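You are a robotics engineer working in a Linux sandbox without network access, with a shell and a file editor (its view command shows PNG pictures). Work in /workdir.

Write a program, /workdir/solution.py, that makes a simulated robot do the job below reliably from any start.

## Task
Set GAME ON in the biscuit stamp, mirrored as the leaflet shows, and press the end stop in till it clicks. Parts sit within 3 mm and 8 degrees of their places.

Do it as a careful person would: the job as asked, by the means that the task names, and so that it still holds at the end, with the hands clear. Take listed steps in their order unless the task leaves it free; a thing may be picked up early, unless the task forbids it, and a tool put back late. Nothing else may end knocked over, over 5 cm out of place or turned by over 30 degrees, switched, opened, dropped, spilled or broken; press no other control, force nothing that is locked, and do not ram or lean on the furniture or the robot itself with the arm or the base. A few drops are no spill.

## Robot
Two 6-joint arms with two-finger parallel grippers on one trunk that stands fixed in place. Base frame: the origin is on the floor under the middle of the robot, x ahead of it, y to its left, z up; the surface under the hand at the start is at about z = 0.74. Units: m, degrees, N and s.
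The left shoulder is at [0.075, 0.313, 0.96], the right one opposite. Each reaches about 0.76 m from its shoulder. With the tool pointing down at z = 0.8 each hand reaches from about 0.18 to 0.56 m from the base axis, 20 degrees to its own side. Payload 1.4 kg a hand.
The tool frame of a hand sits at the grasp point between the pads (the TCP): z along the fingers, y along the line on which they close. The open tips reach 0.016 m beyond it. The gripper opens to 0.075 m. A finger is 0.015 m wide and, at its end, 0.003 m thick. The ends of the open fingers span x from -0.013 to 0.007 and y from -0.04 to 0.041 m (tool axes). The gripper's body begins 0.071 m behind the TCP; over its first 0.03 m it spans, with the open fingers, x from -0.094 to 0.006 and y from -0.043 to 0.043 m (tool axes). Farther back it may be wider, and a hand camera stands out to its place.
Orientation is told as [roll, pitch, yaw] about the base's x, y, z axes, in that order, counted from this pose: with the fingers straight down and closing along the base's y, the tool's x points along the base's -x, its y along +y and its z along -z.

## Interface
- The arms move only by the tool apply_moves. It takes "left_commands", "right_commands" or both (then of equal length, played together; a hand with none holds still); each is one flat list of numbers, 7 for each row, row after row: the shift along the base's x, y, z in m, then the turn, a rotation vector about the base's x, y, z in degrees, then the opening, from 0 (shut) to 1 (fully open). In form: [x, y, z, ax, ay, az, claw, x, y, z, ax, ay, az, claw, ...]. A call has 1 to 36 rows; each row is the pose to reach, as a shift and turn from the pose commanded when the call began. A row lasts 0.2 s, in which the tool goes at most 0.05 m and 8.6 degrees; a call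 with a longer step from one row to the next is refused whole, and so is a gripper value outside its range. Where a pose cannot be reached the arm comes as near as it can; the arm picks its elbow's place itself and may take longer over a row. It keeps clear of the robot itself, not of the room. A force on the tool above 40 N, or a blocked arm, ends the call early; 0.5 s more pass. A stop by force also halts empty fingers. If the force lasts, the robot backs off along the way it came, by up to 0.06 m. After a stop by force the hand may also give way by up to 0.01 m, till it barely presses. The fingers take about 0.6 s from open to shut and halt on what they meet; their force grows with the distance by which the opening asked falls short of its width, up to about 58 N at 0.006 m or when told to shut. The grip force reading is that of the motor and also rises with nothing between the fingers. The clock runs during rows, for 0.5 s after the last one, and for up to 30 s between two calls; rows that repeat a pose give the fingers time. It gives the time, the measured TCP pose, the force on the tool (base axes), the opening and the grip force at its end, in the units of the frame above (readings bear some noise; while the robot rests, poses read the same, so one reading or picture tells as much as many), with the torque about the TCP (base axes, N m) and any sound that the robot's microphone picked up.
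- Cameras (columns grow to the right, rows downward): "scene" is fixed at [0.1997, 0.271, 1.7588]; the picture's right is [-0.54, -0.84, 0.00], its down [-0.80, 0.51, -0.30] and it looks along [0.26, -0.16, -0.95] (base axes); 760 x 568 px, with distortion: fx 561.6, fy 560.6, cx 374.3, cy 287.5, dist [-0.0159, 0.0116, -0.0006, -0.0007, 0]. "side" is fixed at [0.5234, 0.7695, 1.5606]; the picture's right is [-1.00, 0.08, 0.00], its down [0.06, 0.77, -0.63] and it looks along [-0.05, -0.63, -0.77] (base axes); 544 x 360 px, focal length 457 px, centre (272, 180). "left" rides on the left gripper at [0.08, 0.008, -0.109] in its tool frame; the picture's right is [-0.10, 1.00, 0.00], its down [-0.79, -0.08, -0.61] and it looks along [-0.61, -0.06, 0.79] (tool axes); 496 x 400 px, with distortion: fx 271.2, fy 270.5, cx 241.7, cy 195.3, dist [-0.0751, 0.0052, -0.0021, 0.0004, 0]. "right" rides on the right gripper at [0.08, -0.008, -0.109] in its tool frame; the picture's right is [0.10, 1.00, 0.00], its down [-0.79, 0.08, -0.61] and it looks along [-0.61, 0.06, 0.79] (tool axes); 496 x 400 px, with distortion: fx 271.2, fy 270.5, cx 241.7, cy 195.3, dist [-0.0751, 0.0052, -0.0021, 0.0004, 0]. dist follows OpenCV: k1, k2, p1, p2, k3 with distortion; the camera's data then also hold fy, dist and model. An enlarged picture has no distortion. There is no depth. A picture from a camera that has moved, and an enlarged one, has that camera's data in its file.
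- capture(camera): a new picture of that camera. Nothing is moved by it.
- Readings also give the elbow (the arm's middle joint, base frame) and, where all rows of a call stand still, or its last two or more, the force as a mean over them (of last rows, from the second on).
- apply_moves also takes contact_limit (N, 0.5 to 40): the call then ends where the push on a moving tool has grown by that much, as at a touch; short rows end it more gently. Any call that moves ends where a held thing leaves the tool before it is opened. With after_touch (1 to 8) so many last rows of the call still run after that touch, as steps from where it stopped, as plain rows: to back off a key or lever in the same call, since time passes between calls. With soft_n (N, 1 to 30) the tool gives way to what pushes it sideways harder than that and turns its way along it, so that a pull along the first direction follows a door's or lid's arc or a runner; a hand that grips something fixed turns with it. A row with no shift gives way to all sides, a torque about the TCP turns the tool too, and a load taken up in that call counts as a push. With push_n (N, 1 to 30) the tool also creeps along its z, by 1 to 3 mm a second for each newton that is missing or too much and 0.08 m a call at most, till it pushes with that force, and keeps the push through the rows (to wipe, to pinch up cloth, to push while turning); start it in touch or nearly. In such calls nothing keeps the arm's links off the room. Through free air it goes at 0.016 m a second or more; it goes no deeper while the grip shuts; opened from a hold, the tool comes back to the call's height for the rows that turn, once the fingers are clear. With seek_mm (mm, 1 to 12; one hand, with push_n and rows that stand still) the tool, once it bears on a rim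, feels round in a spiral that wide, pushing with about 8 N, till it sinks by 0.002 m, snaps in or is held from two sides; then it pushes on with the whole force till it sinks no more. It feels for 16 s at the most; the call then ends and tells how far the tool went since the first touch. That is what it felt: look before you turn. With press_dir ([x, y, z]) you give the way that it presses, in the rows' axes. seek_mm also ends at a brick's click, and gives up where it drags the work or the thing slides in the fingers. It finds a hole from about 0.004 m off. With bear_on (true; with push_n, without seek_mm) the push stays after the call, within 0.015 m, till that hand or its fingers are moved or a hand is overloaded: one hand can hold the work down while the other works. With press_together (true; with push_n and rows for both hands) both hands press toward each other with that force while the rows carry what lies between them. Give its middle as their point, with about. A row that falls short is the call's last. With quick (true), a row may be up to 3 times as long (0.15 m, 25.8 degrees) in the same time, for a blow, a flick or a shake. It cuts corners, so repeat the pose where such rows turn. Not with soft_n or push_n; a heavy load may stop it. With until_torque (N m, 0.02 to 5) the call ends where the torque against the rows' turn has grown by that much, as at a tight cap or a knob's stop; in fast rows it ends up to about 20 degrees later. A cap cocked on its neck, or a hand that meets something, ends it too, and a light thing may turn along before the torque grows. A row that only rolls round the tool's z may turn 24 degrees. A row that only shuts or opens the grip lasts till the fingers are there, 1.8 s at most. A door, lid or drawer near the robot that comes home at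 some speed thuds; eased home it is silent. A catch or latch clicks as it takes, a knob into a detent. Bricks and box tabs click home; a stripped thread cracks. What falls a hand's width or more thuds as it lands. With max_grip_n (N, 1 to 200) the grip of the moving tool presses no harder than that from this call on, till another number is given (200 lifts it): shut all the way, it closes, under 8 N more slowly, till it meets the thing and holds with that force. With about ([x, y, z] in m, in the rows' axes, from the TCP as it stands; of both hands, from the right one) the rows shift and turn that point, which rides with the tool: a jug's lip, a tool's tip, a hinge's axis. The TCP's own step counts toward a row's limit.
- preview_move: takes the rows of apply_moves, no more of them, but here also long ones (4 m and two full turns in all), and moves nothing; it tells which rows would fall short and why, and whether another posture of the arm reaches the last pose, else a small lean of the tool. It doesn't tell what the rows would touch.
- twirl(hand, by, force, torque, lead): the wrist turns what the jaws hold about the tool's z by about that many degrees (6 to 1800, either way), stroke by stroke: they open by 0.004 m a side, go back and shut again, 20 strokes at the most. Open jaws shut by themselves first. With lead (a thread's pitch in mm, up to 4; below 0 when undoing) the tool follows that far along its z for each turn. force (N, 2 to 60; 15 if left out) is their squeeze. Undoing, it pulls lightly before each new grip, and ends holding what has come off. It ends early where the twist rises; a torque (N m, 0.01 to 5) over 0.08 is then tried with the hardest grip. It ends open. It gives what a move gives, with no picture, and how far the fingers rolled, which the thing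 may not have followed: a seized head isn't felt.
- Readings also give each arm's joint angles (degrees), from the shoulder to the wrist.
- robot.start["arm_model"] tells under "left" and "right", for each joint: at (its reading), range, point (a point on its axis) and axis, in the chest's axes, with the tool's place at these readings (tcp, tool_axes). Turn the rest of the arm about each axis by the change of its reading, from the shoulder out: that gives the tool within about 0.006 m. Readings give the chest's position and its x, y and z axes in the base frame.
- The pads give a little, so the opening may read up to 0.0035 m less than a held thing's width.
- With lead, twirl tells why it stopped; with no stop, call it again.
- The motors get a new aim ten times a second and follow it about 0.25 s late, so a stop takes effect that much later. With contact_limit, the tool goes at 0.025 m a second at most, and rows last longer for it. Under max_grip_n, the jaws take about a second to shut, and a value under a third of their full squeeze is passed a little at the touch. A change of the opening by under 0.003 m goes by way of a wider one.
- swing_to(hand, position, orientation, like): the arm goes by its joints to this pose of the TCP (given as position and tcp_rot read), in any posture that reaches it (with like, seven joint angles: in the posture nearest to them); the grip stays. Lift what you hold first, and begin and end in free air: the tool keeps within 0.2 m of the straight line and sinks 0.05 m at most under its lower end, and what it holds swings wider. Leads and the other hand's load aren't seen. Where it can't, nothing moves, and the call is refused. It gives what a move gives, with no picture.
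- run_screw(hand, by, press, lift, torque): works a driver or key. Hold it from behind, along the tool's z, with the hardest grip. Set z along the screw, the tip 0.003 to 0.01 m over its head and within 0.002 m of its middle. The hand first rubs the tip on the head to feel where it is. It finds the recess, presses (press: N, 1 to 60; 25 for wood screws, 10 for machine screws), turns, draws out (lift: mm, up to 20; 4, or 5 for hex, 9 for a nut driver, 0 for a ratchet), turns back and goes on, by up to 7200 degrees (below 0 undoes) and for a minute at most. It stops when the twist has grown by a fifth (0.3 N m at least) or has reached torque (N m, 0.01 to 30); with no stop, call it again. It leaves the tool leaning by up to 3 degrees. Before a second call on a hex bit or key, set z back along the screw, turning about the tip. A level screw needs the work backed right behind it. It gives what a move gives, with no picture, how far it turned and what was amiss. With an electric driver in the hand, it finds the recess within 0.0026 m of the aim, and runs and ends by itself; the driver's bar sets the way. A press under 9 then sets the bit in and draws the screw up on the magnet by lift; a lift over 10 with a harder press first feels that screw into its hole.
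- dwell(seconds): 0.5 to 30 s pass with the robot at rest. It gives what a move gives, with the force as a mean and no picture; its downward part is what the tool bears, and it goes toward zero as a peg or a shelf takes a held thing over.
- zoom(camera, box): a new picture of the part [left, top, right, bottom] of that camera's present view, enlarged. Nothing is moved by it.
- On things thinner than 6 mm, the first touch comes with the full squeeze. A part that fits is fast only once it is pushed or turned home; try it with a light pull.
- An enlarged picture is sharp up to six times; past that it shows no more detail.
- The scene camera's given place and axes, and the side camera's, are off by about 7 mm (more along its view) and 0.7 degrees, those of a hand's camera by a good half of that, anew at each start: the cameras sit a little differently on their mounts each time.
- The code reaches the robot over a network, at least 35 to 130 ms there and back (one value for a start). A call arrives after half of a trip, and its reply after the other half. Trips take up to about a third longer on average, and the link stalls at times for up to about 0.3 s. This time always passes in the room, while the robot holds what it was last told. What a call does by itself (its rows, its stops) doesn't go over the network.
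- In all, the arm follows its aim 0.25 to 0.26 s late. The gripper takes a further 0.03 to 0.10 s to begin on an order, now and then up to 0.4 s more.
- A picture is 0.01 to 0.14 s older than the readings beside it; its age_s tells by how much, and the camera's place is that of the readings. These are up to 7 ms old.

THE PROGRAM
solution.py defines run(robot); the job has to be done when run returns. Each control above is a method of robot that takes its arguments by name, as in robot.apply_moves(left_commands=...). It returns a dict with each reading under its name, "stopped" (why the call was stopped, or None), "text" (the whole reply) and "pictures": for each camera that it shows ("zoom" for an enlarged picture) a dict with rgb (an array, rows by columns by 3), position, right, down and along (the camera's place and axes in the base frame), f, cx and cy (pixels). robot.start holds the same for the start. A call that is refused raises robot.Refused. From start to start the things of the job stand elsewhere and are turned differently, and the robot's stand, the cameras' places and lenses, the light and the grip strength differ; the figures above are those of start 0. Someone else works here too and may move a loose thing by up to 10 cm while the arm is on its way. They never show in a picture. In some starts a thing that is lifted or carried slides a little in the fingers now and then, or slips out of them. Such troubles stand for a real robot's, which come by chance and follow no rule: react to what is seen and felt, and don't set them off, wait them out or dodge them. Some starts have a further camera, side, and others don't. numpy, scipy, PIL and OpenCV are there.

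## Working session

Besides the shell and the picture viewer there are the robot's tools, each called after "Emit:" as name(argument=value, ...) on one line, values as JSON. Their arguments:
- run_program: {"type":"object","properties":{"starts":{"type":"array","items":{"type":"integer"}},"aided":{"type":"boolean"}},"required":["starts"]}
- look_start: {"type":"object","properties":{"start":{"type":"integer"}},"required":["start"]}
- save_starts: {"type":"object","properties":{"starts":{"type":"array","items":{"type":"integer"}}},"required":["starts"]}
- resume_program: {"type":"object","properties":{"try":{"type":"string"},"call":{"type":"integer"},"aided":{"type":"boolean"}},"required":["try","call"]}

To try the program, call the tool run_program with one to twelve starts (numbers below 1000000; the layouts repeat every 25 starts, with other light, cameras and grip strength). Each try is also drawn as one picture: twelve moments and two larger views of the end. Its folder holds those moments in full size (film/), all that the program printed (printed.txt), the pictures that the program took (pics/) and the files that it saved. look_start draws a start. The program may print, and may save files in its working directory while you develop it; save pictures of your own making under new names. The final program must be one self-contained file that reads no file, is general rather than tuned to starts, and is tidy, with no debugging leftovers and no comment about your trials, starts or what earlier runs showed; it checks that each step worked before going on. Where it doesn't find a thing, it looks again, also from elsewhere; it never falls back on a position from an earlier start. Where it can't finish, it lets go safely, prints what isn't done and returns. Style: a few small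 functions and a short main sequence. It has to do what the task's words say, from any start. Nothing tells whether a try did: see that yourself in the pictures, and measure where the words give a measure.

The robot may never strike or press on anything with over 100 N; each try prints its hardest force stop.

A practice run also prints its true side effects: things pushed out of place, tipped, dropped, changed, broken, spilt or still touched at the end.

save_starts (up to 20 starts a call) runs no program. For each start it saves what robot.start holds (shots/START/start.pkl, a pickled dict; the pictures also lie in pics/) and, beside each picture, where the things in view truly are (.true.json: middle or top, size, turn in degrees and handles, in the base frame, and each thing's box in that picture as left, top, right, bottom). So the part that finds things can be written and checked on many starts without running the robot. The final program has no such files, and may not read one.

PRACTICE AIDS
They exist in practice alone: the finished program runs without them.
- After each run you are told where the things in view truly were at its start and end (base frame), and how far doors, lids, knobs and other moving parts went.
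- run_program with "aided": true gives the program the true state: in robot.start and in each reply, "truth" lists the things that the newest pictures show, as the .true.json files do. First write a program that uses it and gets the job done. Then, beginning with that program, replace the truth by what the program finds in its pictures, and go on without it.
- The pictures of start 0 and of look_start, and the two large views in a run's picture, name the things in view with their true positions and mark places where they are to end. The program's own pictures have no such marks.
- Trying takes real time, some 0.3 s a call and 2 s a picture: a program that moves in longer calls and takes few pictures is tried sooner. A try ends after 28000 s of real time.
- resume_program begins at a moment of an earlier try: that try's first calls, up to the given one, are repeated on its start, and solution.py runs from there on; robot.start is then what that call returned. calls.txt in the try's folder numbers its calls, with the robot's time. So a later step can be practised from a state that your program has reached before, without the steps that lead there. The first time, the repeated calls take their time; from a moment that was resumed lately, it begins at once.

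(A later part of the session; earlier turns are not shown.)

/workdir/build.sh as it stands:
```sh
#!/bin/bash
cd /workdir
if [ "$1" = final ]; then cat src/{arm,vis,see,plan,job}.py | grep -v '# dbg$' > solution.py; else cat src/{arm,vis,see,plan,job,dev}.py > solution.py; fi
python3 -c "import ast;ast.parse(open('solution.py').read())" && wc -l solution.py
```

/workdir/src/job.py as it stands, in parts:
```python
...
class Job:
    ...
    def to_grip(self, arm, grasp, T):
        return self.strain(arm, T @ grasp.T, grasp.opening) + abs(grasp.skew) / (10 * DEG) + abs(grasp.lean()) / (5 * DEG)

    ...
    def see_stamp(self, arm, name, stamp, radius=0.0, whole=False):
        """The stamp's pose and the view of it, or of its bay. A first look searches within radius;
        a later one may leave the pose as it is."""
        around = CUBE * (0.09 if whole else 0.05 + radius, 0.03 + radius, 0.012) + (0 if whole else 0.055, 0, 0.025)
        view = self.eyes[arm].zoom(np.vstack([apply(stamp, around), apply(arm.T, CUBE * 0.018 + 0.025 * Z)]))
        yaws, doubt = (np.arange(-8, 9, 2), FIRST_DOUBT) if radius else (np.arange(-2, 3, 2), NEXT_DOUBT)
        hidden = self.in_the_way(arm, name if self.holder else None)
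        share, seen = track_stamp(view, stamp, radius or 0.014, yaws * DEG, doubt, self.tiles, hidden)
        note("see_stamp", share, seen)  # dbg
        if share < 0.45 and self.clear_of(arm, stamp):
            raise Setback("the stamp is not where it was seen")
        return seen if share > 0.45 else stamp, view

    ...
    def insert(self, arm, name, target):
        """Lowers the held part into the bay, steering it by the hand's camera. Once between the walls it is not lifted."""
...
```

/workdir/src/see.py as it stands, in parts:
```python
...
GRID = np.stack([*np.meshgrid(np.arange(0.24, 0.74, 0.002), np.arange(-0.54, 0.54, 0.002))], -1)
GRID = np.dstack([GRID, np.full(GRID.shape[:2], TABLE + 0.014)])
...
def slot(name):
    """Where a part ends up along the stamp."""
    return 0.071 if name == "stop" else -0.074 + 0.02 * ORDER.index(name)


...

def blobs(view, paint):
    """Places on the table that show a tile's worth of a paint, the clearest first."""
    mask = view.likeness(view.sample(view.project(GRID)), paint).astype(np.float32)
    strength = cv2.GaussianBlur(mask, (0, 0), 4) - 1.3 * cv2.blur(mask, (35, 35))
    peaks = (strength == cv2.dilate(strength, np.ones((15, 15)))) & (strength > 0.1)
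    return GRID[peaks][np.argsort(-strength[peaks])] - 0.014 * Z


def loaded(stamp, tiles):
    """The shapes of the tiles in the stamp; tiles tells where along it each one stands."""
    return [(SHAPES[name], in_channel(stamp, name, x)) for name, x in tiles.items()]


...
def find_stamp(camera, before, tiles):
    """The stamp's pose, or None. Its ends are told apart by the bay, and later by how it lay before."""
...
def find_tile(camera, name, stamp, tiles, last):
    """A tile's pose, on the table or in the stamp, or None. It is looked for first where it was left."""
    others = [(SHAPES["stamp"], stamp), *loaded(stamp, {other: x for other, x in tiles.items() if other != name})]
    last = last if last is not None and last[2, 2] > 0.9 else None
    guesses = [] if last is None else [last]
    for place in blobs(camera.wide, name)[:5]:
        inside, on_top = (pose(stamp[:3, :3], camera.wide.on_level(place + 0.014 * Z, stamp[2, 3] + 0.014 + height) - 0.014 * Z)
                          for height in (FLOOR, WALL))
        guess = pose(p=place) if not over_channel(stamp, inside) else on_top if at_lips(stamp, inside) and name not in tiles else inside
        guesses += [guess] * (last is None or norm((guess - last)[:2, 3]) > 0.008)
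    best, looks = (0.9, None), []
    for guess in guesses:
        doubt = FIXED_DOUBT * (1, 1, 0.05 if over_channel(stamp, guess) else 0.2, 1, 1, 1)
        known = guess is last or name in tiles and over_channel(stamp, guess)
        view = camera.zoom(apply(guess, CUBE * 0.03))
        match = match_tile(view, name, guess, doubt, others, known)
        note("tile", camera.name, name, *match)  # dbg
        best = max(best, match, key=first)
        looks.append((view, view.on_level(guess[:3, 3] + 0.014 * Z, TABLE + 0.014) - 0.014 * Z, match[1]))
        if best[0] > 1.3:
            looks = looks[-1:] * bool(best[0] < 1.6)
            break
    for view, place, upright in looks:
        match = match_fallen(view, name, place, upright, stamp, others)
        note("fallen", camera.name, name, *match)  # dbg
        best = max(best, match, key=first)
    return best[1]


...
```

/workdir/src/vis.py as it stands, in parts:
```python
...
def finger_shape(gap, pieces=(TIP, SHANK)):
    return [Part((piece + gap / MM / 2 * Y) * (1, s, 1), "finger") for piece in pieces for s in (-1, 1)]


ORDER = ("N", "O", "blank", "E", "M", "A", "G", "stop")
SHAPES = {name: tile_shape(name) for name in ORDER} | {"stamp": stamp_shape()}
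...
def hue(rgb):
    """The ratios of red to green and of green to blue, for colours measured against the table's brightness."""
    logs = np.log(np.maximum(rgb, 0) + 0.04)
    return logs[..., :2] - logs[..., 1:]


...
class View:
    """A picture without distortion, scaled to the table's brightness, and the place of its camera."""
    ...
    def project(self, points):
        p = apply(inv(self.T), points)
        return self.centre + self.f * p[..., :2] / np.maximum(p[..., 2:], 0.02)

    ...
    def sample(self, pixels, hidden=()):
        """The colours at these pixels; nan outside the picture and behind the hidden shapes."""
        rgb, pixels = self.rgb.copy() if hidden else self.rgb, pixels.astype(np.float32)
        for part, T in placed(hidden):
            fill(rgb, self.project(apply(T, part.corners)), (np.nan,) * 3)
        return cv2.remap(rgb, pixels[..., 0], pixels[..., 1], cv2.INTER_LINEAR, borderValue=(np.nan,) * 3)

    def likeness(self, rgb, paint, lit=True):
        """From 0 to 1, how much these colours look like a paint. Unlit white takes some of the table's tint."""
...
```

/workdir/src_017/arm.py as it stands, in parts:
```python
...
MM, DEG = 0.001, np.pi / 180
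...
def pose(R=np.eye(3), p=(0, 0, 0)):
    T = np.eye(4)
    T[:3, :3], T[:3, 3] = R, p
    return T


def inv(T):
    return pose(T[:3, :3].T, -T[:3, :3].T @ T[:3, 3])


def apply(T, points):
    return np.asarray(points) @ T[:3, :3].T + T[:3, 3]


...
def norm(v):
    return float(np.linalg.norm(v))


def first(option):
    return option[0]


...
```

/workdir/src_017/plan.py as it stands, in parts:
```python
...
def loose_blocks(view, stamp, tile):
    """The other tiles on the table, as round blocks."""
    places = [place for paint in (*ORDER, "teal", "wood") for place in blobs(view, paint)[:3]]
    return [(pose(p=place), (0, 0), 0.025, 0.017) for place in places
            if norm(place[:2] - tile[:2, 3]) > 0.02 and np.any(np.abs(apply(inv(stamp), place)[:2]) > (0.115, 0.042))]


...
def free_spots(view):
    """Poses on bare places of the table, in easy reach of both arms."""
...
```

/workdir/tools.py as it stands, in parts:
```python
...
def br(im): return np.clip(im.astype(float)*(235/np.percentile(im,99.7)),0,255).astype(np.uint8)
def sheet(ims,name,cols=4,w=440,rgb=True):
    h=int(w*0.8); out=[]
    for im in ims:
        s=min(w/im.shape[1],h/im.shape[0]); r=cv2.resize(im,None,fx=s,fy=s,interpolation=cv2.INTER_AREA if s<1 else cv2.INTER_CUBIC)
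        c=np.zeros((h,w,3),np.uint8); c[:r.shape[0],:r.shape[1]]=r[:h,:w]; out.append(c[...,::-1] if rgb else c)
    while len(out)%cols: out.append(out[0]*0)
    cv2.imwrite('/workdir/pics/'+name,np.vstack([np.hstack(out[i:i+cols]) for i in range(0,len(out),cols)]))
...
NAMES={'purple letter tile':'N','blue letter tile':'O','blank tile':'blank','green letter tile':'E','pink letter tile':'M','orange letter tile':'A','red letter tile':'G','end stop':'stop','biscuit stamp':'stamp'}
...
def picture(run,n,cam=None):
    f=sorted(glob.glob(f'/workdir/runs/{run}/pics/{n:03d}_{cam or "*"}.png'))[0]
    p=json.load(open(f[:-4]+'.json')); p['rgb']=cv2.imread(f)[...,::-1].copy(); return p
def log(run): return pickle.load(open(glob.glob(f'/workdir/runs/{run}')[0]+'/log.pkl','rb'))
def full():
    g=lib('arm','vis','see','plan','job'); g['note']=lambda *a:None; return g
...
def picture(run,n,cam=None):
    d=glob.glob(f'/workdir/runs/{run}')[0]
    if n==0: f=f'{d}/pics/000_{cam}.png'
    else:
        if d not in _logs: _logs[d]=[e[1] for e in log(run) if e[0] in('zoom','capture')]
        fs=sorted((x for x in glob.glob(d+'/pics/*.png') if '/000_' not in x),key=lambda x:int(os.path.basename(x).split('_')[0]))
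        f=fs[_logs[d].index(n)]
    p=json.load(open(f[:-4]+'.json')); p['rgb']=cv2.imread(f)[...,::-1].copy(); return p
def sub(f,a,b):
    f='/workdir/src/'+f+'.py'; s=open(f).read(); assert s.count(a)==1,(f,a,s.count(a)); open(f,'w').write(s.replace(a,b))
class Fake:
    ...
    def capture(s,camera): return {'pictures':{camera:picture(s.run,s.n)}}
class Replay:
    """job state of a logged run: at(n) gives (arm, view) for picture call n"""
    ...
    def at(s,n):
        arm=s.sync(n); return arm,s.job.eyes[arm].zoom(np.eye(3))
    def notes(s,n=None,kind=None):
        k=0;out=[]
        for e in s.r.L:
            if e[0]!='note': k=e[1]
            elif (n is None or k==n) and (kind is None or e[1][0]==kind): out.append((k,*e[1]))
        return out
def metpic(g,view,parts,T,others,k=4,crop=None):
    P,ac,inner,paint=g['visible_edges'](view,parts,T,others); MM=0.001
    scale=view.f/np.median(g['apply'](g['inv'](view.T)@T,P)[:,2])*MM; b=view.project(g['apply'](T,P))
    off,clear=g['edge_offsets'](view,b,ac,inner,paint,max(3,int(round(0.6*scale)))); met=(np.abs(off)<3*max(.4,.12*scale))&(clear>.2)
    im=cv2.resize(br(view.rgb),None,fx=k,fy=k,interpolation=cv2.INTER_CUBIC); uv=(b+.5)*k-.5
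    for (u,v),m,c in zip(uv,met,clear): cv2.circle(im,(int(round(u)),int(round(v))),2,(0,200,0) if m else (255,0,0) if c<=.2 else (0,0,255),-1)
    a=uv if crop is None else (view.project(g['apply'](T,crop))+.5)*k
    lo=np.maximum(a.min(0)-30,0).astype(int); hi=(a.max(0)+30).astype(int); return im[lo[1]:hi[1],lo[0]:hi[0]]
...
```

```bash
cd /workdir && python3 lg.py 018_start110 525 600 survey plan gap see_held SETBACK see_stamp miss press| cut -c1-150; echo; python3 lg.py 018_start109 365 410 survey plan gap see_held SETBACK see_stamp miss press| cut -c1-150; echo;  python3 lg.py 018_start107 175 210 survey plan gap see_held SETBACK see_stamp miss press| cut -c1-150
```

```text
531 survey G <382.8 3.2 740.0|0.3 -0.3 160.7> <338.6 17.8 757.1|0.3 -0.2 160.5> [20]
534 survey stop <382.8 3.2 740.0|0.3 -0.3 160.8> <392.9 -110.7 738.9|-0.0 -0.0 92.1> [20]
534 plan stop 0.63 right <2.8 0.0 27.9|180.0 -5.0 180.0> 0.00 <315.7 26.7 760.9|-0.3 0.3 -19.2> True
543 gap 17.40 17.80
545 see_held stop 0.89 <1.4 -0.1 28.5|180.0 5.0 179.9> [1.0 -0.1 0.5 0.0 -0.0 -0.1]
547 see_stamp 0.89 <362.4 27.7 742.2|-2.4 -1.3 165.2>
549 see_stamp 0.73 <364.4 24.2 741.2|-2.9 -1.3 164.9>
549 see_held stop 0.65 <2.5 -0.3 26.8|180.0 4.0 179.8> [1.1 -0.3 -1.8 0.0 1.0 -0.1]
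549 SETBACK stop it cannot reach the bay as it is held
553 survey stop <382.8 3.2 740.0|0.3 -0.3 160.7> <0.0 0.0 0.0|0.0 -0.0 0.0> [21]
553 plan stop 1.68 right <4.3 0.3 26.5|180.0 -4.0 179.8> 0.00 <315.7 26.7 760.9|-0.3 0.3 -19.3> True
556 see_stamp 0.83 <361.4 27.9 741.9|-2.7 -1.2 165.5>
558 see_stamp 0.77 <364.3 23.9 741.3|-2.8 -1.2 164.8>
558 see_held stop 0.78 <2.5 -0.3 26.8|180.0 4.0 179.8> [0.0 -0.0 -0.0 0.0 0.0 0.0]
558 SETBACK stop it cannot reach the bay as it is held
562 survey stop <382.8 3.2 740.0|0.3 -0.3 160.8> <0.0 0.0 0.0|0.0 -0.0 0.0> [21]
562 plan stop 2.52 right <4.3 0.3 26.5|180.0 -4.0 179.8> 0.00 <340.0 -70.0 740.0|0.0 -0.0 40.0> False
573 survey stop <382.8 3.2 740.0|0.3 -0.3 160.7> <342.1 -64.2 738.4|-0.1 0.0 35.4> [20]
573 plan stop 0.51 left <-0.2 0.0 25.6|180.0 -0.0 -0.0> 0.00 <315.7 26.7 760.9|0.3 -0.3 160.7> True
583 gap 17.70 17.80
585 see_held stop 0.93 <0.4 -0.1 25.1|180.0 0.0 -0.0> [0.2 -0.1 -0.5 -0.0 0.0 -0.0]
587 see_stamp 0.93 <378.9 11.6 740.6|-3.5 0.7 161.6>
589 see_stamp 0.98 <376.7 7.7 740.8|-3.9 1.0 161.0>
589 see_held stop 0.88 <0.4 -0.1 25.1|180.0 0.0 -0.0> [0.0 0.0 -0.0 0.0 0.0 0.0]
589 miss [-1.7 -2.9 20.7 0.6 -0.1 0.5] 24.23
593 see_stamp 0.94 <376.7 6.2 742.4|-4.1 1.4 160.9>
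593 see_held stop 0.89 <0.4 -0.1 25.1|180.0 0.0 -0.0> [-0.0 -0.0 0.0 0.0 0.0 0.0]
593 miss [0.1 -1.0 6.9 0.1 -0.3 -0.0] 10.36
596 see_stamp 0.99 <376.3 6.4 742.5|-4.3 1.7 161.0>
596 miss [0.6 -0.5 2.9 0.0 -0.9 0.8] 6.41
600 see_stamp 0.95 <376.0 6.2 742.4|-4.4 1.7 160.9>
600 miss [-0.0 -0.2 -1.4 0.2 -0.9 0.4] 2.05

368 survey M <485.4 102.9 740.0|-0.5 -0.5 -89.3> <485.1 96.4 757.1|-0.4 -0.8 -89.0> [19]
371 survey A <485.4 102.9 740.0|-0.5 -0.5 -89.3> <603.9 -108.8 740.0|0.0 -0.1 -171.0> [18]
371 plan A 4.31 right <5.1 -0.0 27.8|180.0 35.0 -0.0> 0.00 <486.4 31.9 761.1|-0.5 -0.5 -89.3> True
381 gap 22.10 22.00
383 see_held A 0.10 <11.0 0.1 25.3|-180.0 35.1 0.0> [-0.7 0.1 -0.4 0.0 0.1 -0.0]
383 SETBACK A it has moved in the fingers
387 survey A <485.4 102.9 740.0|-0.4 -0.5 -89.3> <0.0 0.0 0.0|0.0 -0.0 0.0> [20]
387 plan A 1.93 right <5.5 0.1 27.0|180.0 35.1 -0.0> 0.00 <486.4 31.9 761.1|-0.4 -0.5 -89.3> True
390 see_stamp 0.71 <493.0 121.1 749.2|1.9 2.8 -89.9>
392 see_stamp 0.36 <495.0 117.6 752.4|2.1 3.2 -90.2>
392 SETBACK A the stamp is not where it was seen
396 survey A <485.4 102.9 740.0|-0.4 -0.5 -89.3> <0.0 0.0 0.0|0.0 -0.0 0.0> [20]
396 plan A 3.56 right <5.5 0.1 27.0|180.0 35.1 -0.0> 0.00 <340.0 -10.0 740.0|0.0 -0.0 -120.0> False
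407 survey A <485.4 102.9 740.0|-0.5 -0.5 -89.3> <333.0 -28.3 739.2|-0.1 -0.4 -114.8> [17]
407 plan A 0.96 left <-0.0 -1.8 28.6|180.0 15.0 -90.0> 0.00 <486.4 31.9 761.1|-0.5 -0.5 -89.3> True

177 see_stamp 0.94 <557.6 -17.6 745.8|2.1 1.5 -172.9>
177 miss [0.4 0.0 2.1 -0.4 0.2 -0.8] 5.64
181 see_stamp 0.93 <557.6 -16.7 745.5|2.1 1.5 -173.0>
181 miss [-0.1 1.4 -2.3 -0.3 0.0 0.1] 1.23
189 survey blank <540.2 1.0 740.0|0.3 -0.2 -173.0> <471.3 -8.0 757.2|0.2 -0.1 -173.2> [18]
192 see_stamp 0.41 <555.6 12.4 739.4|-3.8 -0.4 -171.3>
192 SETBACK blank the stamp is not where it was seen
197 survey blank <540.2 1.0 740.0|0.3 -0.2 -173.0> <471.3 -8.1 757.2|0.2 -0.1 -173.2> [18]
200 see_stamp 0.95 <550.6 -19.7 748.3|2.4 1.1 -172.8>
202 see_stamp 0.95 <549.5 -18.9 748.1|2.3 1.2 -172.8>
208 see_stamp 0.90 <550.7 -16.2 747.9|2.3 1.1 -172.5>
```

```bash
cd /workdir && cat v1.py; cat v5.py; python3 lg.py 018_start106 360 372 moves | cut -c1-150; cat > /tmp/a.py <<'E'
import sys; sys.path.insert(0,'/workdir')
from tools import *
for d in sorted(glob.glob('/workdir/runs/01[2478]*')):
    run=os.path.basename(d); L=log(run); sk=None
    for e in L:
        if e[0]=='note' and e[1][0]=='plan': sk=e[1][5]; nm=e[1][1]; T=e[1][4]
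        if e[0]=='note' and e[1][0]=='gap' and sk: print(run[-8:],nm,round(np.degrees(sk)),round(np.degrees(np.arccos(-T[2,2]))),e[1][1:],end='; ')
E
python3 /tmp/a.py
```

```text
from tools import *
import sys
g=full(); run=sys.argv[1]; R=Replay(g,run); ims=[]
for n in map(int,sys.argv[2:]):
    arm,view=R.at(n); items=[]
    fing=(g['finger_shape'](arm.gap),arm.T)
    held=[(g['SHAPES'][x[2]],arm.T@x[4]) for x in R.notes(n,'see_held')]
    st=[(g['SHAPES']['stamp'],x[3]) for x in R.notes(n,'see_stamp')]
    tl=[(g['SHAPES'][x[2]],x[4]) for x in R.notes(n,'see_tile')]
    for p,T in held+tl: items.append((p,T,[fing]+st))
    for p,T in st: items.append((p,T,[fing]+held))
    im=overlay(g,view,items,crop=False,k=2); cv2.putText(im,str(n),(10,40),0,1.3,(255,255,0),3); ims.append(im)
sheet(ims,'a.png',3 if len(ims)>4 else 2,660 if len(ims)>4 else 900)
from tools import *
import sys
g=full(); globals().update(g); ims=[]; Rs={}
for a in sys.argv[1:]:
    run,n=a.split(':'); n=int(n); R=Rs.setdefault(run,None) or Replay(g,run); Rs[run]=R
    arm,view=R.at(n); x=R.notes(n,'see_held')[0]; name=x[2]; T=arm.T@x[4]
    st=[(SHAPES['stamp'],y[3]) for y in R.notes(n,'see_stamp')]
    im=metpic(g,view,SHAPES[name],T,[(finger_shape(arm.gap),arm.T)]+st,k=5,crop=CUBE*(0.016,0.02,0.012)+0.009*Z); cv2.putText(im,'%d %.2f'%(n,x[3]),(10,40),0,1.3,(255,255,255),3); ims.append(im)
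sheet(ims,'a.png',3,640)
360 stamp scene [0.92] [0.55]
362 stamp side [0.94] [0.00]
363 tile side A 1.55 <471.9 -412.8 739.4|0.3 0.1 106.5>
363 fallen side A 0.85 <465.8 -403.4 750.2|84.0 76.7 24.7>
363 survey A <490.6 -85.4 740.0|0.5 -0.2 156.6> <471.9 -412.8 739.4|0.3 0.1 106.5> [17]
363 off A [-139.0 307.9 -19.8 -0.2 -0.0 -50.1]
363 plan A 6.72 right <5.0 -2.9 27.1|180.0 30.0 -30.0> -0.52 <350.0 0.0 740.0|0.0 -0.0 -80.0> False
   364 r t=707 rows=28 cmd=[254.9 -93.4 -104.9] p=[462.4 -413.9 823.8] F=[-5.2 -0.3 -0.7] gap=45.7  
365 see_tile A 0.66 <466.6 -404.6 735.2|2.4 -1.6 105.9> <52.7 1.7 71.9|166.5 27.2 -33.6> 0.75
   366 r t=710 rows=5 cmd=[7.6 17.1 -40.6] p=[470.5 -401.3 784.6] F=[-5.1 0.1 0.9] gap=45.7  
367 see_tile A 0.94 <467.6 -405.3 736.7|2.5 -1.7 105.8> <20.0 0.5 43.8|163.8 25.8 -34.2> 0.88
   368 r t=711 rows=3 cmd=[3.2 -0.3 -12.8] p=[471.3 -400.1 773.9] F=[-3.4 -0.4 0.6] gap=45.7  
   369 r t=712 rows=3 cmd=[-1.6 -4.3 -8.7] p=[470.5 -400.2 763.7] F=[-3.2 0.0 2.0] gap=45.7  
369 closing <8.7 0.1 26.2|163.3 25.7 -33.8> <9.8 0.0 26.3|163.9 25.7 -33.7>
   370 r t=714 rows=2 cmd=[0.0 0.0 0.0] p=[471.0 -400.4 763.8] F=[-1.8 -0.7 2.3] gap=27.9  
370 gap 27.90 22.00
   371 r t=716 rows=6 cmd=[3.4 -0.4 73.1] p=[469.7 -400.2 814.4] F=[0.7 -0.1 -2.3] gap=27.9  
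   372 r t=724 rows=36 cmd=[-101.1 283.3 -7.3] p=[376.2 -124.4 817.5] F=[-0.1 0.3 -0.5] gap=16.6 stopped in row 36 (right hand): the held thing left t
372 SETBACK A the right arm stopped: stopped in row 36 (right hand): the held thing left the tool; the commanded pose is now the measured one
_start25 blank -15 45 (21.2, 22.0); _start55 blank 15 15 (22.1, 22.0); _start55 E -30 50 (21.3, 22.0); _start80 E -30 55 (0.0, 22.0); start100 blank 15 45 (19.3, 20.0); start105 E -30 55 (27.7, 22.0); start106 A -30 30 (27.900000000000002, 22.0); start111 M 15 0 (21.7, 22.0); start111 M 15 0 (21.7, 22.0); start111 A -15 35 (21.8, 22.0); 
```

```bash
cd /workdir && cat > /tmp/a.py <<'E'
import sys; sys.path.insert(0,'/workdir')
from tools import *
g=full(); globals().update(g)
out=[]
for d in sorted(glob.glob('/workdir/runs/01[2478]*')):
    run=os.path.basename(d); L=log(run)
    n=[e for e in L if e[0]=='capture'][0]
    w0=View(picture(run,0,'scene')); v=View(picture(run,n[1]),None,w0); s=''
    rgb=v.sample(v.project(GRID))
    for t in n[3]['truth']:
        nm=NAMES.get(t['name'])
        if nm in ORDER:
            mask = v.likeness(rgb, nm).astype(np.float32)
            st = cv2.GaussianBlur(mask, (0, 0), 4) - 1.3 * cv2.blur(mask, (35, 35))
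            near=np.linalg.norm(GRID[...,:2]-t['centre'][:2],axis=-1)<0.035
            b=blobs(v,nm); rank=[i for i,p in enumerate(b) if norm(p[:2]-t['centre'][:2])<0.035]
            if st[near].max()<0.17 or not rank or rank[0]>1: s+=' %s %.2f r%s'%(nm,st[near].max(),rank[:1])
    if s: print(run,round(v.light),s)
E
OMP_NUM_THREADS=1 python3 /tmp/a.py
```

```text
012_start25 72  A 0.14 r[0]
012_start28 90  A 0.14 r[0]
012_start32 78  blank 0.42 r[2]
012_start34 80  blank 0.47 r[2]
012_start35 80  blank 0.41 r[2] G 0.15 r[1]
012_start36 92  blank 0.44 r[2]
014_start52 74  G 0.13 r[0]
014_start53 73  A 0.11 r[0]
014_start56 71  G 0.12 r[0]
014_start58 87  A 0.12 r[0]
017_start77 75  G 0.14 r[0]
017_start78 92  A 0.16 r[0]
017_start79 97  A 0.12 r[0]
017_start81 83  blank 0.35 r[]
017_start83 81  A 0.15 r[0]
017_start85 92  blank 0.35 r[2]
018_start102 83  A 0.11 r[0]
018_start103 72  G 0.16 r[0]
018_start106 77  A 0.04 r[] G 0.11 r[0]
018_start107 85  G 0.15 r[0]
018_start109 75  blank 0.39 r[2] G 0.04 r[]
018_start110 71  G 0.11 r[1]
```

```bash
cd /workdir && cat > /tmp/a.py <<'E'
import sys; sys.path.insert(0,'/workdir')
from tools import *
g=full(); globals().update(g)
ims=[]
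for run,name in (('018_start106','A'),('018_start109','G'),('018_start106','G'),('017_start81','blank'),('014_start53','A'),('018_start110','G')):
    L=log(run); n=[e for e in L if e[0]=='capture'][0]
    w0=View(picture(run,0,'scene')); v=View(picture(run,n[1]),None,w0)
    t=[t for t in n[3]['truth'] if NAMES.get(t['name'])==name][0]
    c=v.project(np.array(t['centre'])).astype(int); sl=np.s_[c[1]-30:c[1]+30,c[0]-30:c[0]+30]
    ims+= [br(v.rgb[sl]), np.dstack([(v.likeness(v.rgb[sl],name)*255).astype(np.uint8)]*3)]
    h=(hue(v.rgb[sl])-v.cast).reshape(-1,2); k=np.argsort(-h[:,0])[:100]; print(run,name,v.cast,np.percentile(h[k],[25,50,75],axis=0).round(2).tolist(), v.rgb[sl].reshape(-1,3)[k].mean(0))
    if name=='blank': print(t['centre'],blobs(v,name)[:8])
sheet(ims,'a.png',4,400)
E
OMP_NUM_THREADS=1 python3 /tmp/a.py
```

```text
018_start106 A [0.05 0.03] [[0.3, 0.43], [0.33, 0.48], [0.39, 0.53]] [1.01 0.67 0.39]
018_start109 G [0.02 0.02] [[0.41, 0.21], [0.46, 0.31], [0.55, 0.36]] [1.   0.59 0.43]
018_start106 G [0.05 0.03] [[0.33, 0.15], [0.4, 0.3], [0.5, 0.35]] [1.04 0.64 0.48]
017_start81 blank [-0.    0.02] [[0.2, 0.38], [0.2, 0.39], [0.21, 0.41]] [1.28 1.04 0.67]
[0.34, 0.163, 0.749] [[ 0.34  0.13  0.74]
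 [ 0.57 -0.16  0.74]
 [ 0.48 -0.35  0.74]
 [ 0.53 -0.15  0.74]
 [ 0.51  0.16  0.74]
 [ 0.58  0.17  0.74]
 [ 0.5  -0.14  0.74]]
014_start53 A [-0.02 -0.07] [[0.4, 0.4], [0.44, 0.48], [0.49, 0.56]] [0.83 0.52 0.33]
018_start110 G [-0.02  0.01] [[0.47, 0.16], [0.55, 0.24], [0.62, 0.31]] [1.02 0.59 0.46]
```

View /workdir/pics/a.png

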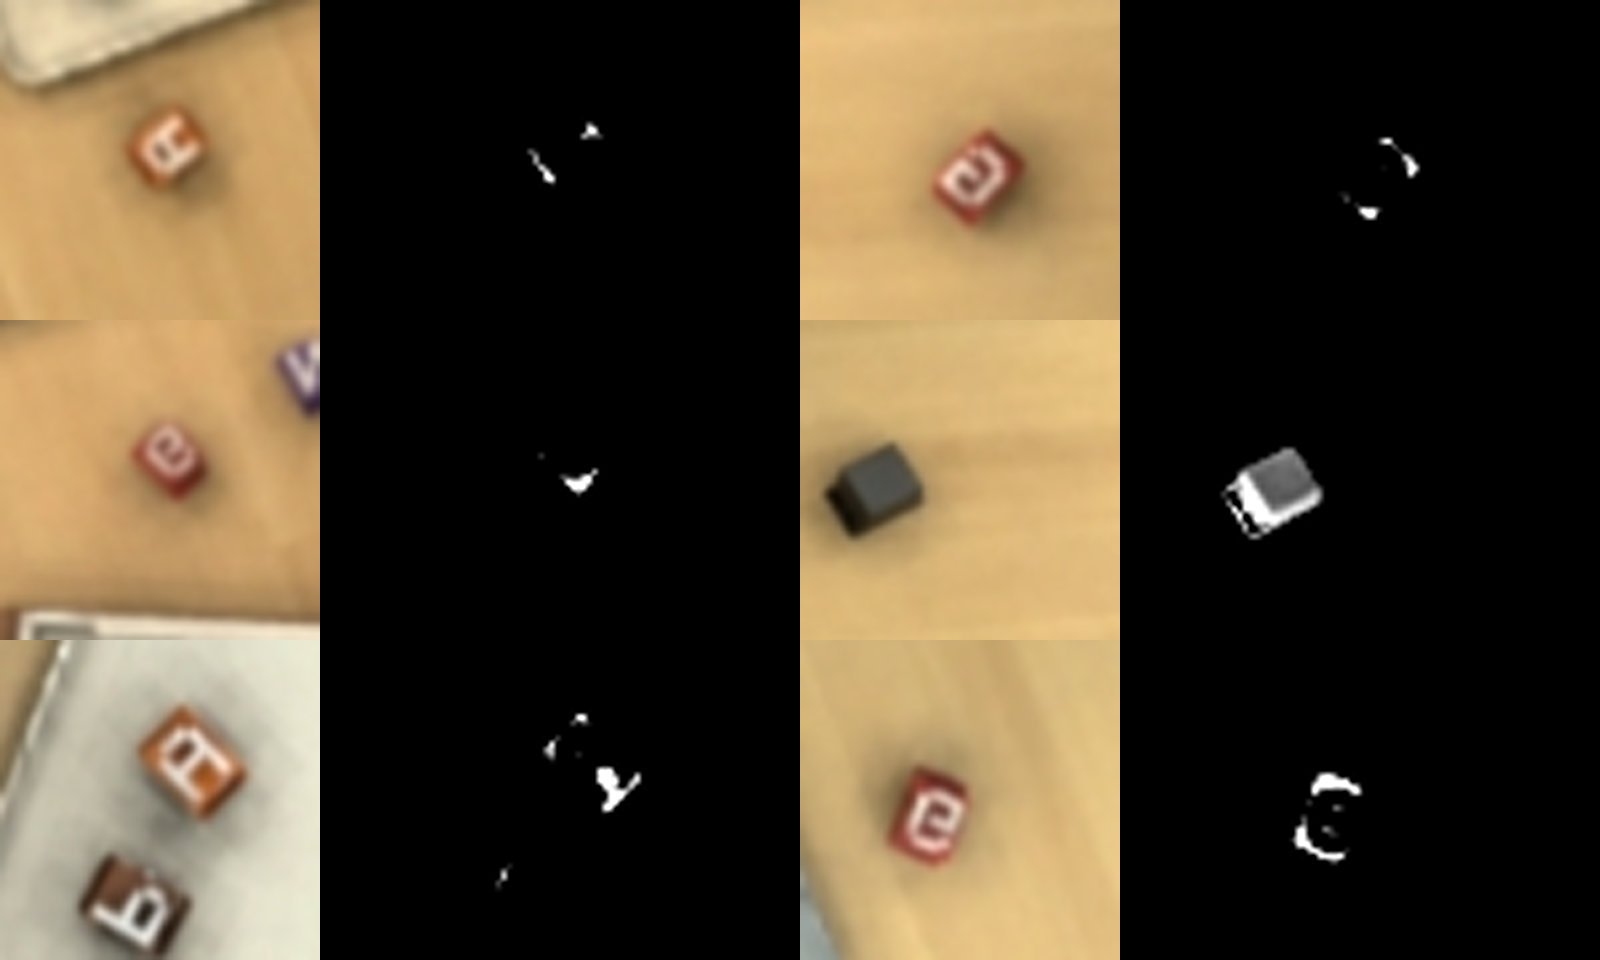

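```bash
cd /workdir && cat > /tmp/e.py <<'E'
import sys; sys.path.insert(0,'/workdir')
from tools import *
sub('see','''def blobs(view, paint):
    """Places on the table that show a tile's worth of a paint, the clearest first."""''','''def blobs(view, paint, least):
    """Places on the table where a patch of a paint stands out by at least so much, the clearest first."""''')
sub('see','(strength > 0.1)','(strength > least)')
sub('see','blobs(camera.wide, name)[:5]','blobs(camera.wide, name, 0.015)[:6]')
sub('plan','''    places = [place for paint in (*ORDER, "teal", "wood") for place in blobs(view, paint)[:3]]
    return [(pose(p=place), (0, 0), 0.025, 0.017) for place in places
            if norm(place[:2] - tile[:2, 3]) > 0.02 and np.any(np.abs(apply(inv(stamp), place)[:2]) > (0.115, 0.042))]
''','''    apart = lambda place: norm(place[:2] - tile[:2, 3]) > 0.02 and np.any(np.abs(apply(inv(stamp), place)[:2]) > (0.115, 0.042))
    return [(pose(p=place), (0, 0), 0.025, 0.017) for paint in (*ORDER, "teal", "wood")
            for place in list(filter(apart, blobs(view, paint, 0.1)))[:3]]
''')
sub('job','abs(grasp.skew) / (10 * DEG) +','(grasp.skew / (10 * DEG)) ** 2 +')
E
python3 /tmp/e.py; cat > /tmp/a.py <<'E'
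import sys; sys.path.insert(0,'/workdir')
from tools import *
g=full(); globals().update(g)
for d in sorted(glob.glob('/workdir/runs/01[2478]*')):
    run=os.path.basename(d); L=log(run)
    n=[e for e in L if e[0]=='capture'][0]
    w0=View(picture(run,0,'scene')); v=View(picture(run,n[1]),None,w0); s=''
    sv=[e[1] for e in L if e[0]=='note' and e[1][0]=='survey'][0]; stamp,tile=sv[2],sv[3]
    tr=[t for t in n[3]['truth'] if 'tile' in t['name'] and 'tray' not in t['name'] or t['name']=='end stop']
    ts=[t for t in n[3]['truth'] if t['name']=='biscuit stamp'][0]; off=stamp[:2,3]-ts['centre'][:2]
    v.T[:3,3]+=0
    bl=np.array([b[0][:2,3] for b in loose_blocks(v,stamp,pose())])
    b0=blobs(v,'N',0.1)[0][:2]-[t for t in tr if 'purple' in t['name']][0]['centre'][:2]
    for t in tr:
        nm=NAMES.get(t['name']); c=np.array(t['centre'][:2])+b0
        if np.linalg.norm(bl-c,axis=1).min()>0.02: s+=' noblock:'+t['name'].split()[0]
        if nm in ORDER:
            b=blobs(v,nm,0.015); rank=[i for i,p in enumerate(b) if norm(p[:2]-c)<0.025]
            if not rank or rank[0]>1: s+=' %s r%s'%(nm,rank[:1])
    false=[b for b in bl if min(norm(b-np.array(t['centre'][:2])-b0) for t in tr)>0.025 and b[0]<0.66 and b[0]>0.27]
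    print(run,(b0*1000).round(),len(false),s)
E
OMP_NUM_THREADS=1 python3 /tmp/a.py
```

```text
012_start25 [-18.   2.] 0 
012_start26 [-15.  -9.] 0 
012_start27 [8. 1.] 2  noblock:pink M r[] noblock:red G r[]
012_start28 [1. 8.] 0  noblock:red
012_start29 [11.  8.] 0 
012_start30 [-2. -3.] 0 
012_start31 [-7.  0.] 1 
012_start32 [13. -6.] 0  blank r[2]
012_start33 [ -4. -14.] 1 
012_start34 [4. 6.] 2  noblock:blue blank r[2] noblock:red
012_start35 [-15.  14.] 1  noblock:blank blank r[2]
012_start36 [ 7. 11.] 0  blank r[2]
014_start50 [-8. 14.] 0 
014_start51 [-3. 13.] 0 
014_start52 [-4. 17.] 0  noblock:red
014_start53 [-7. 12.] 0 
014_start54 [-11. -14.] 0 
014_start55 [ 6. -1.] 0 
014_start56 [ 1. -4.] 0  noblock:brown
014_start57 [ 1. 12.] 2 
014_start58 [4. 8.] 0  noblock:red
014_start59 [-8.  2.] 2 
014_start60 [19. -2.] 0 
014_start61 [ 7. 15.] 0 
017_start75 [ 0. -2.] 0 
017_start76 [-19.  21.] 0 
017_start77 [-1. 15.] 0 
017_start78 [-3.  8.] 0 
017_start79 [7. 0.] 0 
017_start80 [6. 7.] 0 
017_start81 [  1. -34.] 0 
017_start82 [-3.  0.] 0 
017_start83 [6. 2.] 0  noblock:blue noblock:pink noblock:red
017_start84 [-2.  6.] 0 
017_start85 [1. 6.] 1  blank r[2]
017_start86 [-3. 25.] 3  noblock:orange
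018_start100 [2. 6.] 0 
018_start101 [-5. 11.] 0 
018_start102 [-5.  5.] 0  noblock:pink noblock:red
018_start103 [13. 10.] 0 
018_start104 [15.  0.] 0 
018_start105 [-12.  15.] 3  noblock:red
018_start106 [7. 0.] 0  noblock:brown
018_start107 [-13.  12.] 1 
018_start108 [-10.  -4.] 0  noblock:pink noblock:red
018_start109 [-6.  6.] 0  blank r[2]
018_start110 [13.  6.] 0 
018_start111 [7. 9.] 1  noblock:pink noblock:red G r[] noblock:teal
```

```bash
cd /workdir && cat > /tmp/a.py <<'E'
import sys; sys.path.insert(0,'/workdir')
from tools import *
g=full(); globals().update(g)
for run in '012_start27 012_start28 012_start34 014_start52 014_start56 014_start58 017_start83 018_start102 018_start105 018_start106 018_start108 018_start111'.split():
    L=log(run)
    n=[e for e in L if e[0]=='capture'][0]
    w0=View(picture(run,0,'scene')); v=View(picture(run,n[1]),None,w0); s=''
    sv=[e[1] for e in L if e[0]=='note' and e[1][0]=='survey'][0]; stamp,tile=sv[2],sv[3]
    tr=[t for t in n[3]['truth'] if 'tile' in t['name'] and 'tray' not in t['name'] or t['name']=='end stop']
    bl=np.array([b[0][:2,3] for b in loose_blocks(v,stamp,pose())])
    for t in tr:
        c=np.array(t['centre'][:2]); d=bl-c; k=np.linalg.norm(d,axis=1).argmin()
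        s+=' %s %d,%d'%(t['name'][:3],*(d[k]*1000))
    print(run[-8:],s)
E
OMP_NUM_THREADS=1 python3 /tmp/a.py
```

```text
_start27  pur 8,1 blu 5,-1 bla 5,-14 gre 13,-4 pin 7,-23 ora 11,0 red 19,-22 end 10,-2 bro 5,0 tea 14,-13
_start28  pur 1,8 blu 4,-4 bla 5,-3 gre 6,0 pin 5,5 ora 3,4 red 6,-11 end 3,0 bro -3,5 tea 8,-4
_start34  pur 4,6 blu 7,-16 bla 2,-5 gre 6,3 pin 0,-1 ora 0,6 red 11,-12 end 9,-2 bro 3,2 tea 0,-10
_start52  pur -3,17 blu -2,14 bla 0,5 gre 0,13 pin -4,8 ora -2,17 red 3,-4 end 0,9 bro -4,12 tea -5,6
_start56  pur 1,-3 blu 0,-2 bla 7,-2 gre 1,8 pin 3,-5 ora 3,10 red -2,0 end 5,1 bro 11,-67 tea -2,-1
_start58  pur 4,8 blu 0,-9 bla 2,-6 gre 6,8 pin 0,-10 ora 0,8 red -3,-11 end 0,0 bro -4,2 tea 5,0
_start83  pur 6,2 blu 0,-17 bla 2,-15 gre 8,5 pin 4,-18 ora 2,-2 red -1,-19 end 2,-6 bro 0,0 tea 7,-9
start102  pur -4,5 blu -4,0 bla -2,-10 gre 3,0 pin 0,-15 ora 2,3 red 5,-16 end -1,-2 bro -6,0 tea 0,-9
start105  pur -11,15 blu -7,-1 bla -17,0 gre -18,12 pin -16,10 ora -8,11 red -7,-10 end -8,12 bro -10,13 tea -22,0
start106  pur 7,0 blu 6,3 bla 6,3 gre 0,8 pin 3,4 ora 12,12 red 5,-3 end 5,9 bro 13,-73 tea 3,6
start108  pur -9,-3 blu -15,-21 bla -11,-20 gre -9,-1 pin -9,-24 ora -21,-5 red -17,-25 end -11,-12 bro -14,-7 tea -18,-15
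start111  pur 7,9 blu 20,-4 bla 22,-2 gre 16,5 pin 25,-2 ora 7,-12 red 25,-10 end 8,-2 bro 1,4 tea 23,-5
```

```bash
cd /workdir && cat > v6.py <<'E'
from tools import *
import sys
g=full(); globals().update(g); ims=[]
for a in sys.argv[1:]:
    run,n=a.split(':'); n=int(n); R=Replay(g,run)
    arm,view=R.at(n); x=R.notes(n,'see_stamp')[0]
    pl=[y for y in R.notes(None,'survey') if y[0]<n][-1]; name=pl[2]
    tiles={k:slot(k) for k in ORDER[:ORDER.index(name)]}
    hs=[y for y in R.notes(None,'see_held') if y[0]<=n]
    hid=[(finger_shape(arm.gap),arm.T)]
    if arm.gap>0.01: hid.append((SHAPES[name],arm.T@hs[-1][4]))
    else: tiles[name]=0.071
    im=metpic(g,view,SHAPES['stamp'],x[3],hid+loaded(x[3],tiles),k=2); cv2.putText(im,'%d %.2f'%(n,x[2]),(10,40),0,1.3,(255,255,255),3); ims.append(im)
sheet(ims,'a.png',2,800)
E
OMP_NUM_THREADS=1 python3 v6.py 018_start109:392 017_start84:383 018_start107:192 018_start109:390
```

```text
(no output)
```

View /workdir/pics/a.png

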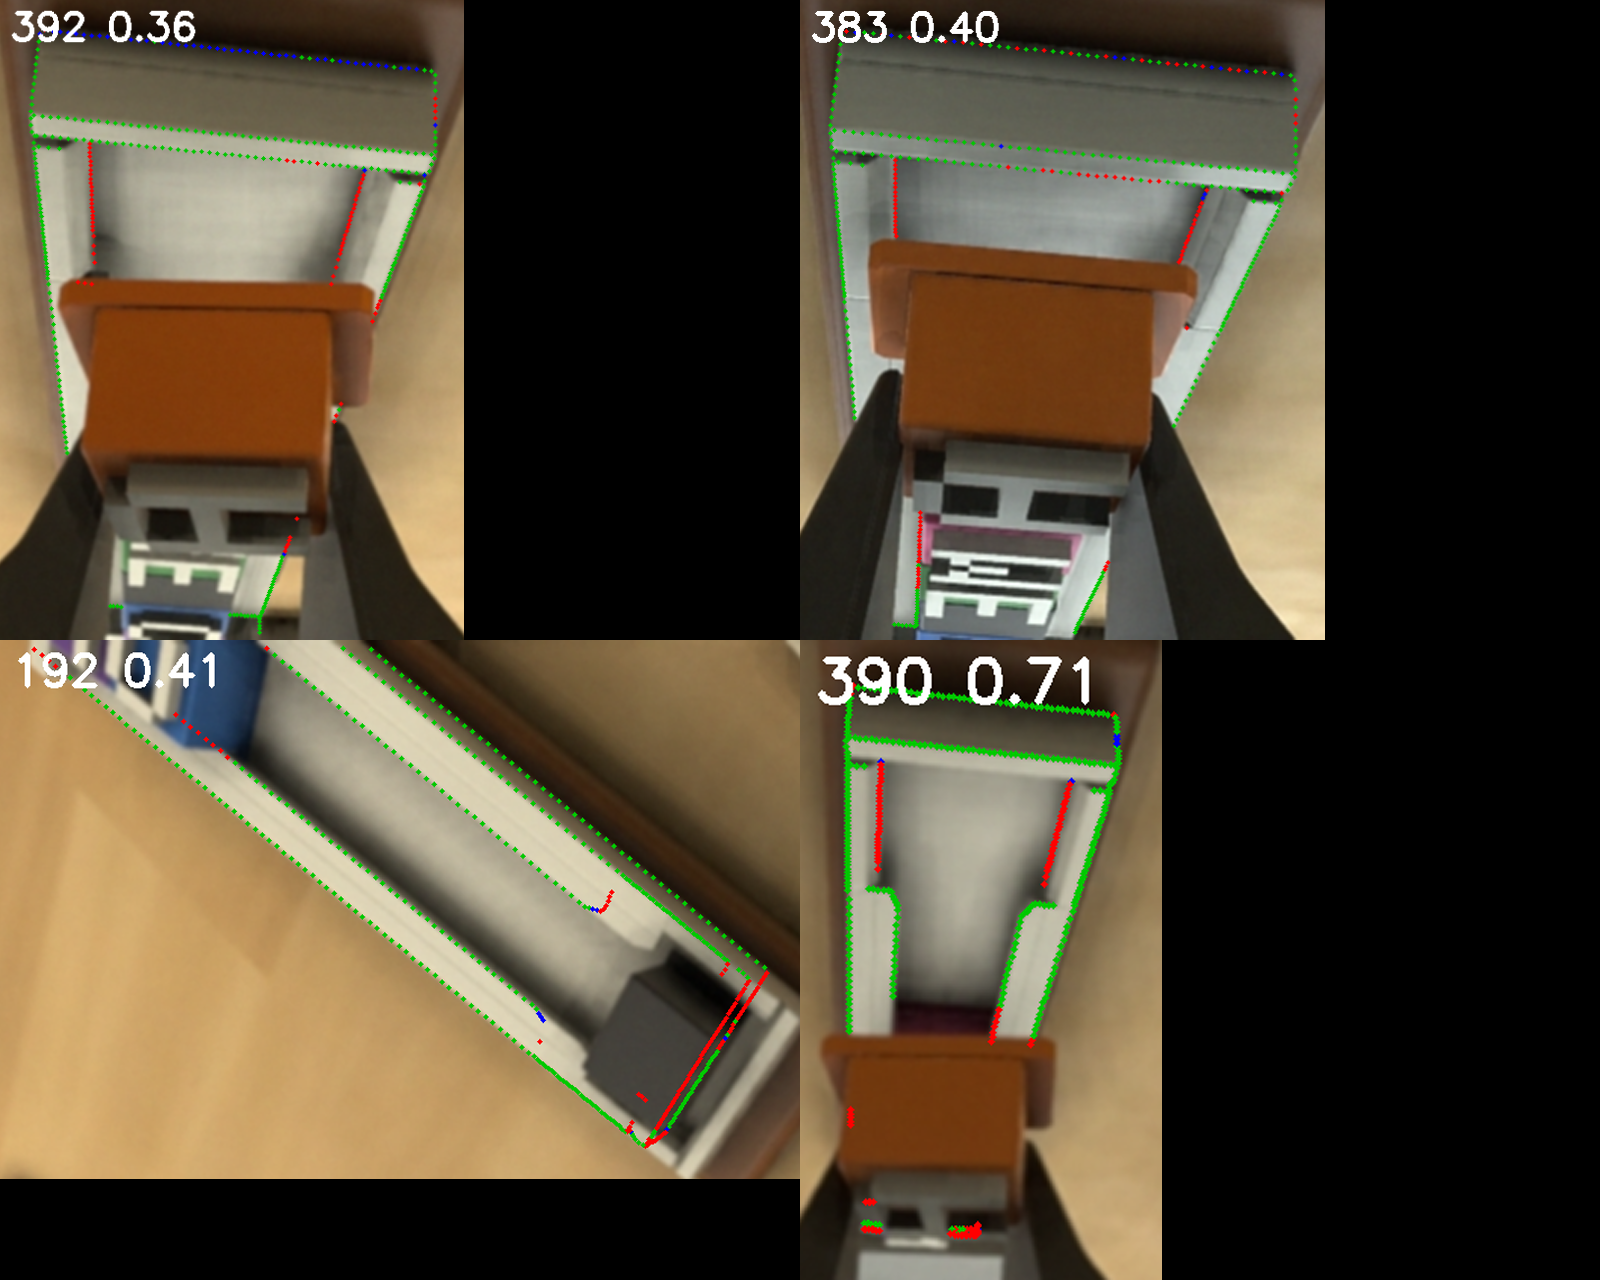

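```bash
cd /workdir && python3 - <<'E'
from tools import *
sub('job','CUBE * (0.09 if whole else 0.05 + radius, 0.03 + radius, 0.012)','CUBE * ((0.09 if whole else 0.05) + radius, 0.03 + radius, 0.012)')
E
./build.sh && rm -rf src_old && cp -r src src_old && cat > /tmp/a.py <<'E'
import sys; sys.path.insert(0,'/workdir')
from tools import *
g=full(); globals().update(g)
run='018_start100'
r=Fake(run); job=Job(r)
# smoke test of the survey code on logged pictures
cam=job.fixed[0]; r.n=9; cam.capture(); r.n=10; st=find_stamp(cam,None,{}); print(st[:3,3]); r.n=11; print(find_tile(cam,'N',st,{},None)[:3,3]); print(len(loose_blocks(cam.wide,st,pose())), len(free_spots(cam.wide)))
E
OMP_NUM_THREADS=1 python3 /tmp/a.py
```

```text
1382 solution.py
[0.54 0.08 0.74]
[0.35 0.07 0.74]
18 108
```

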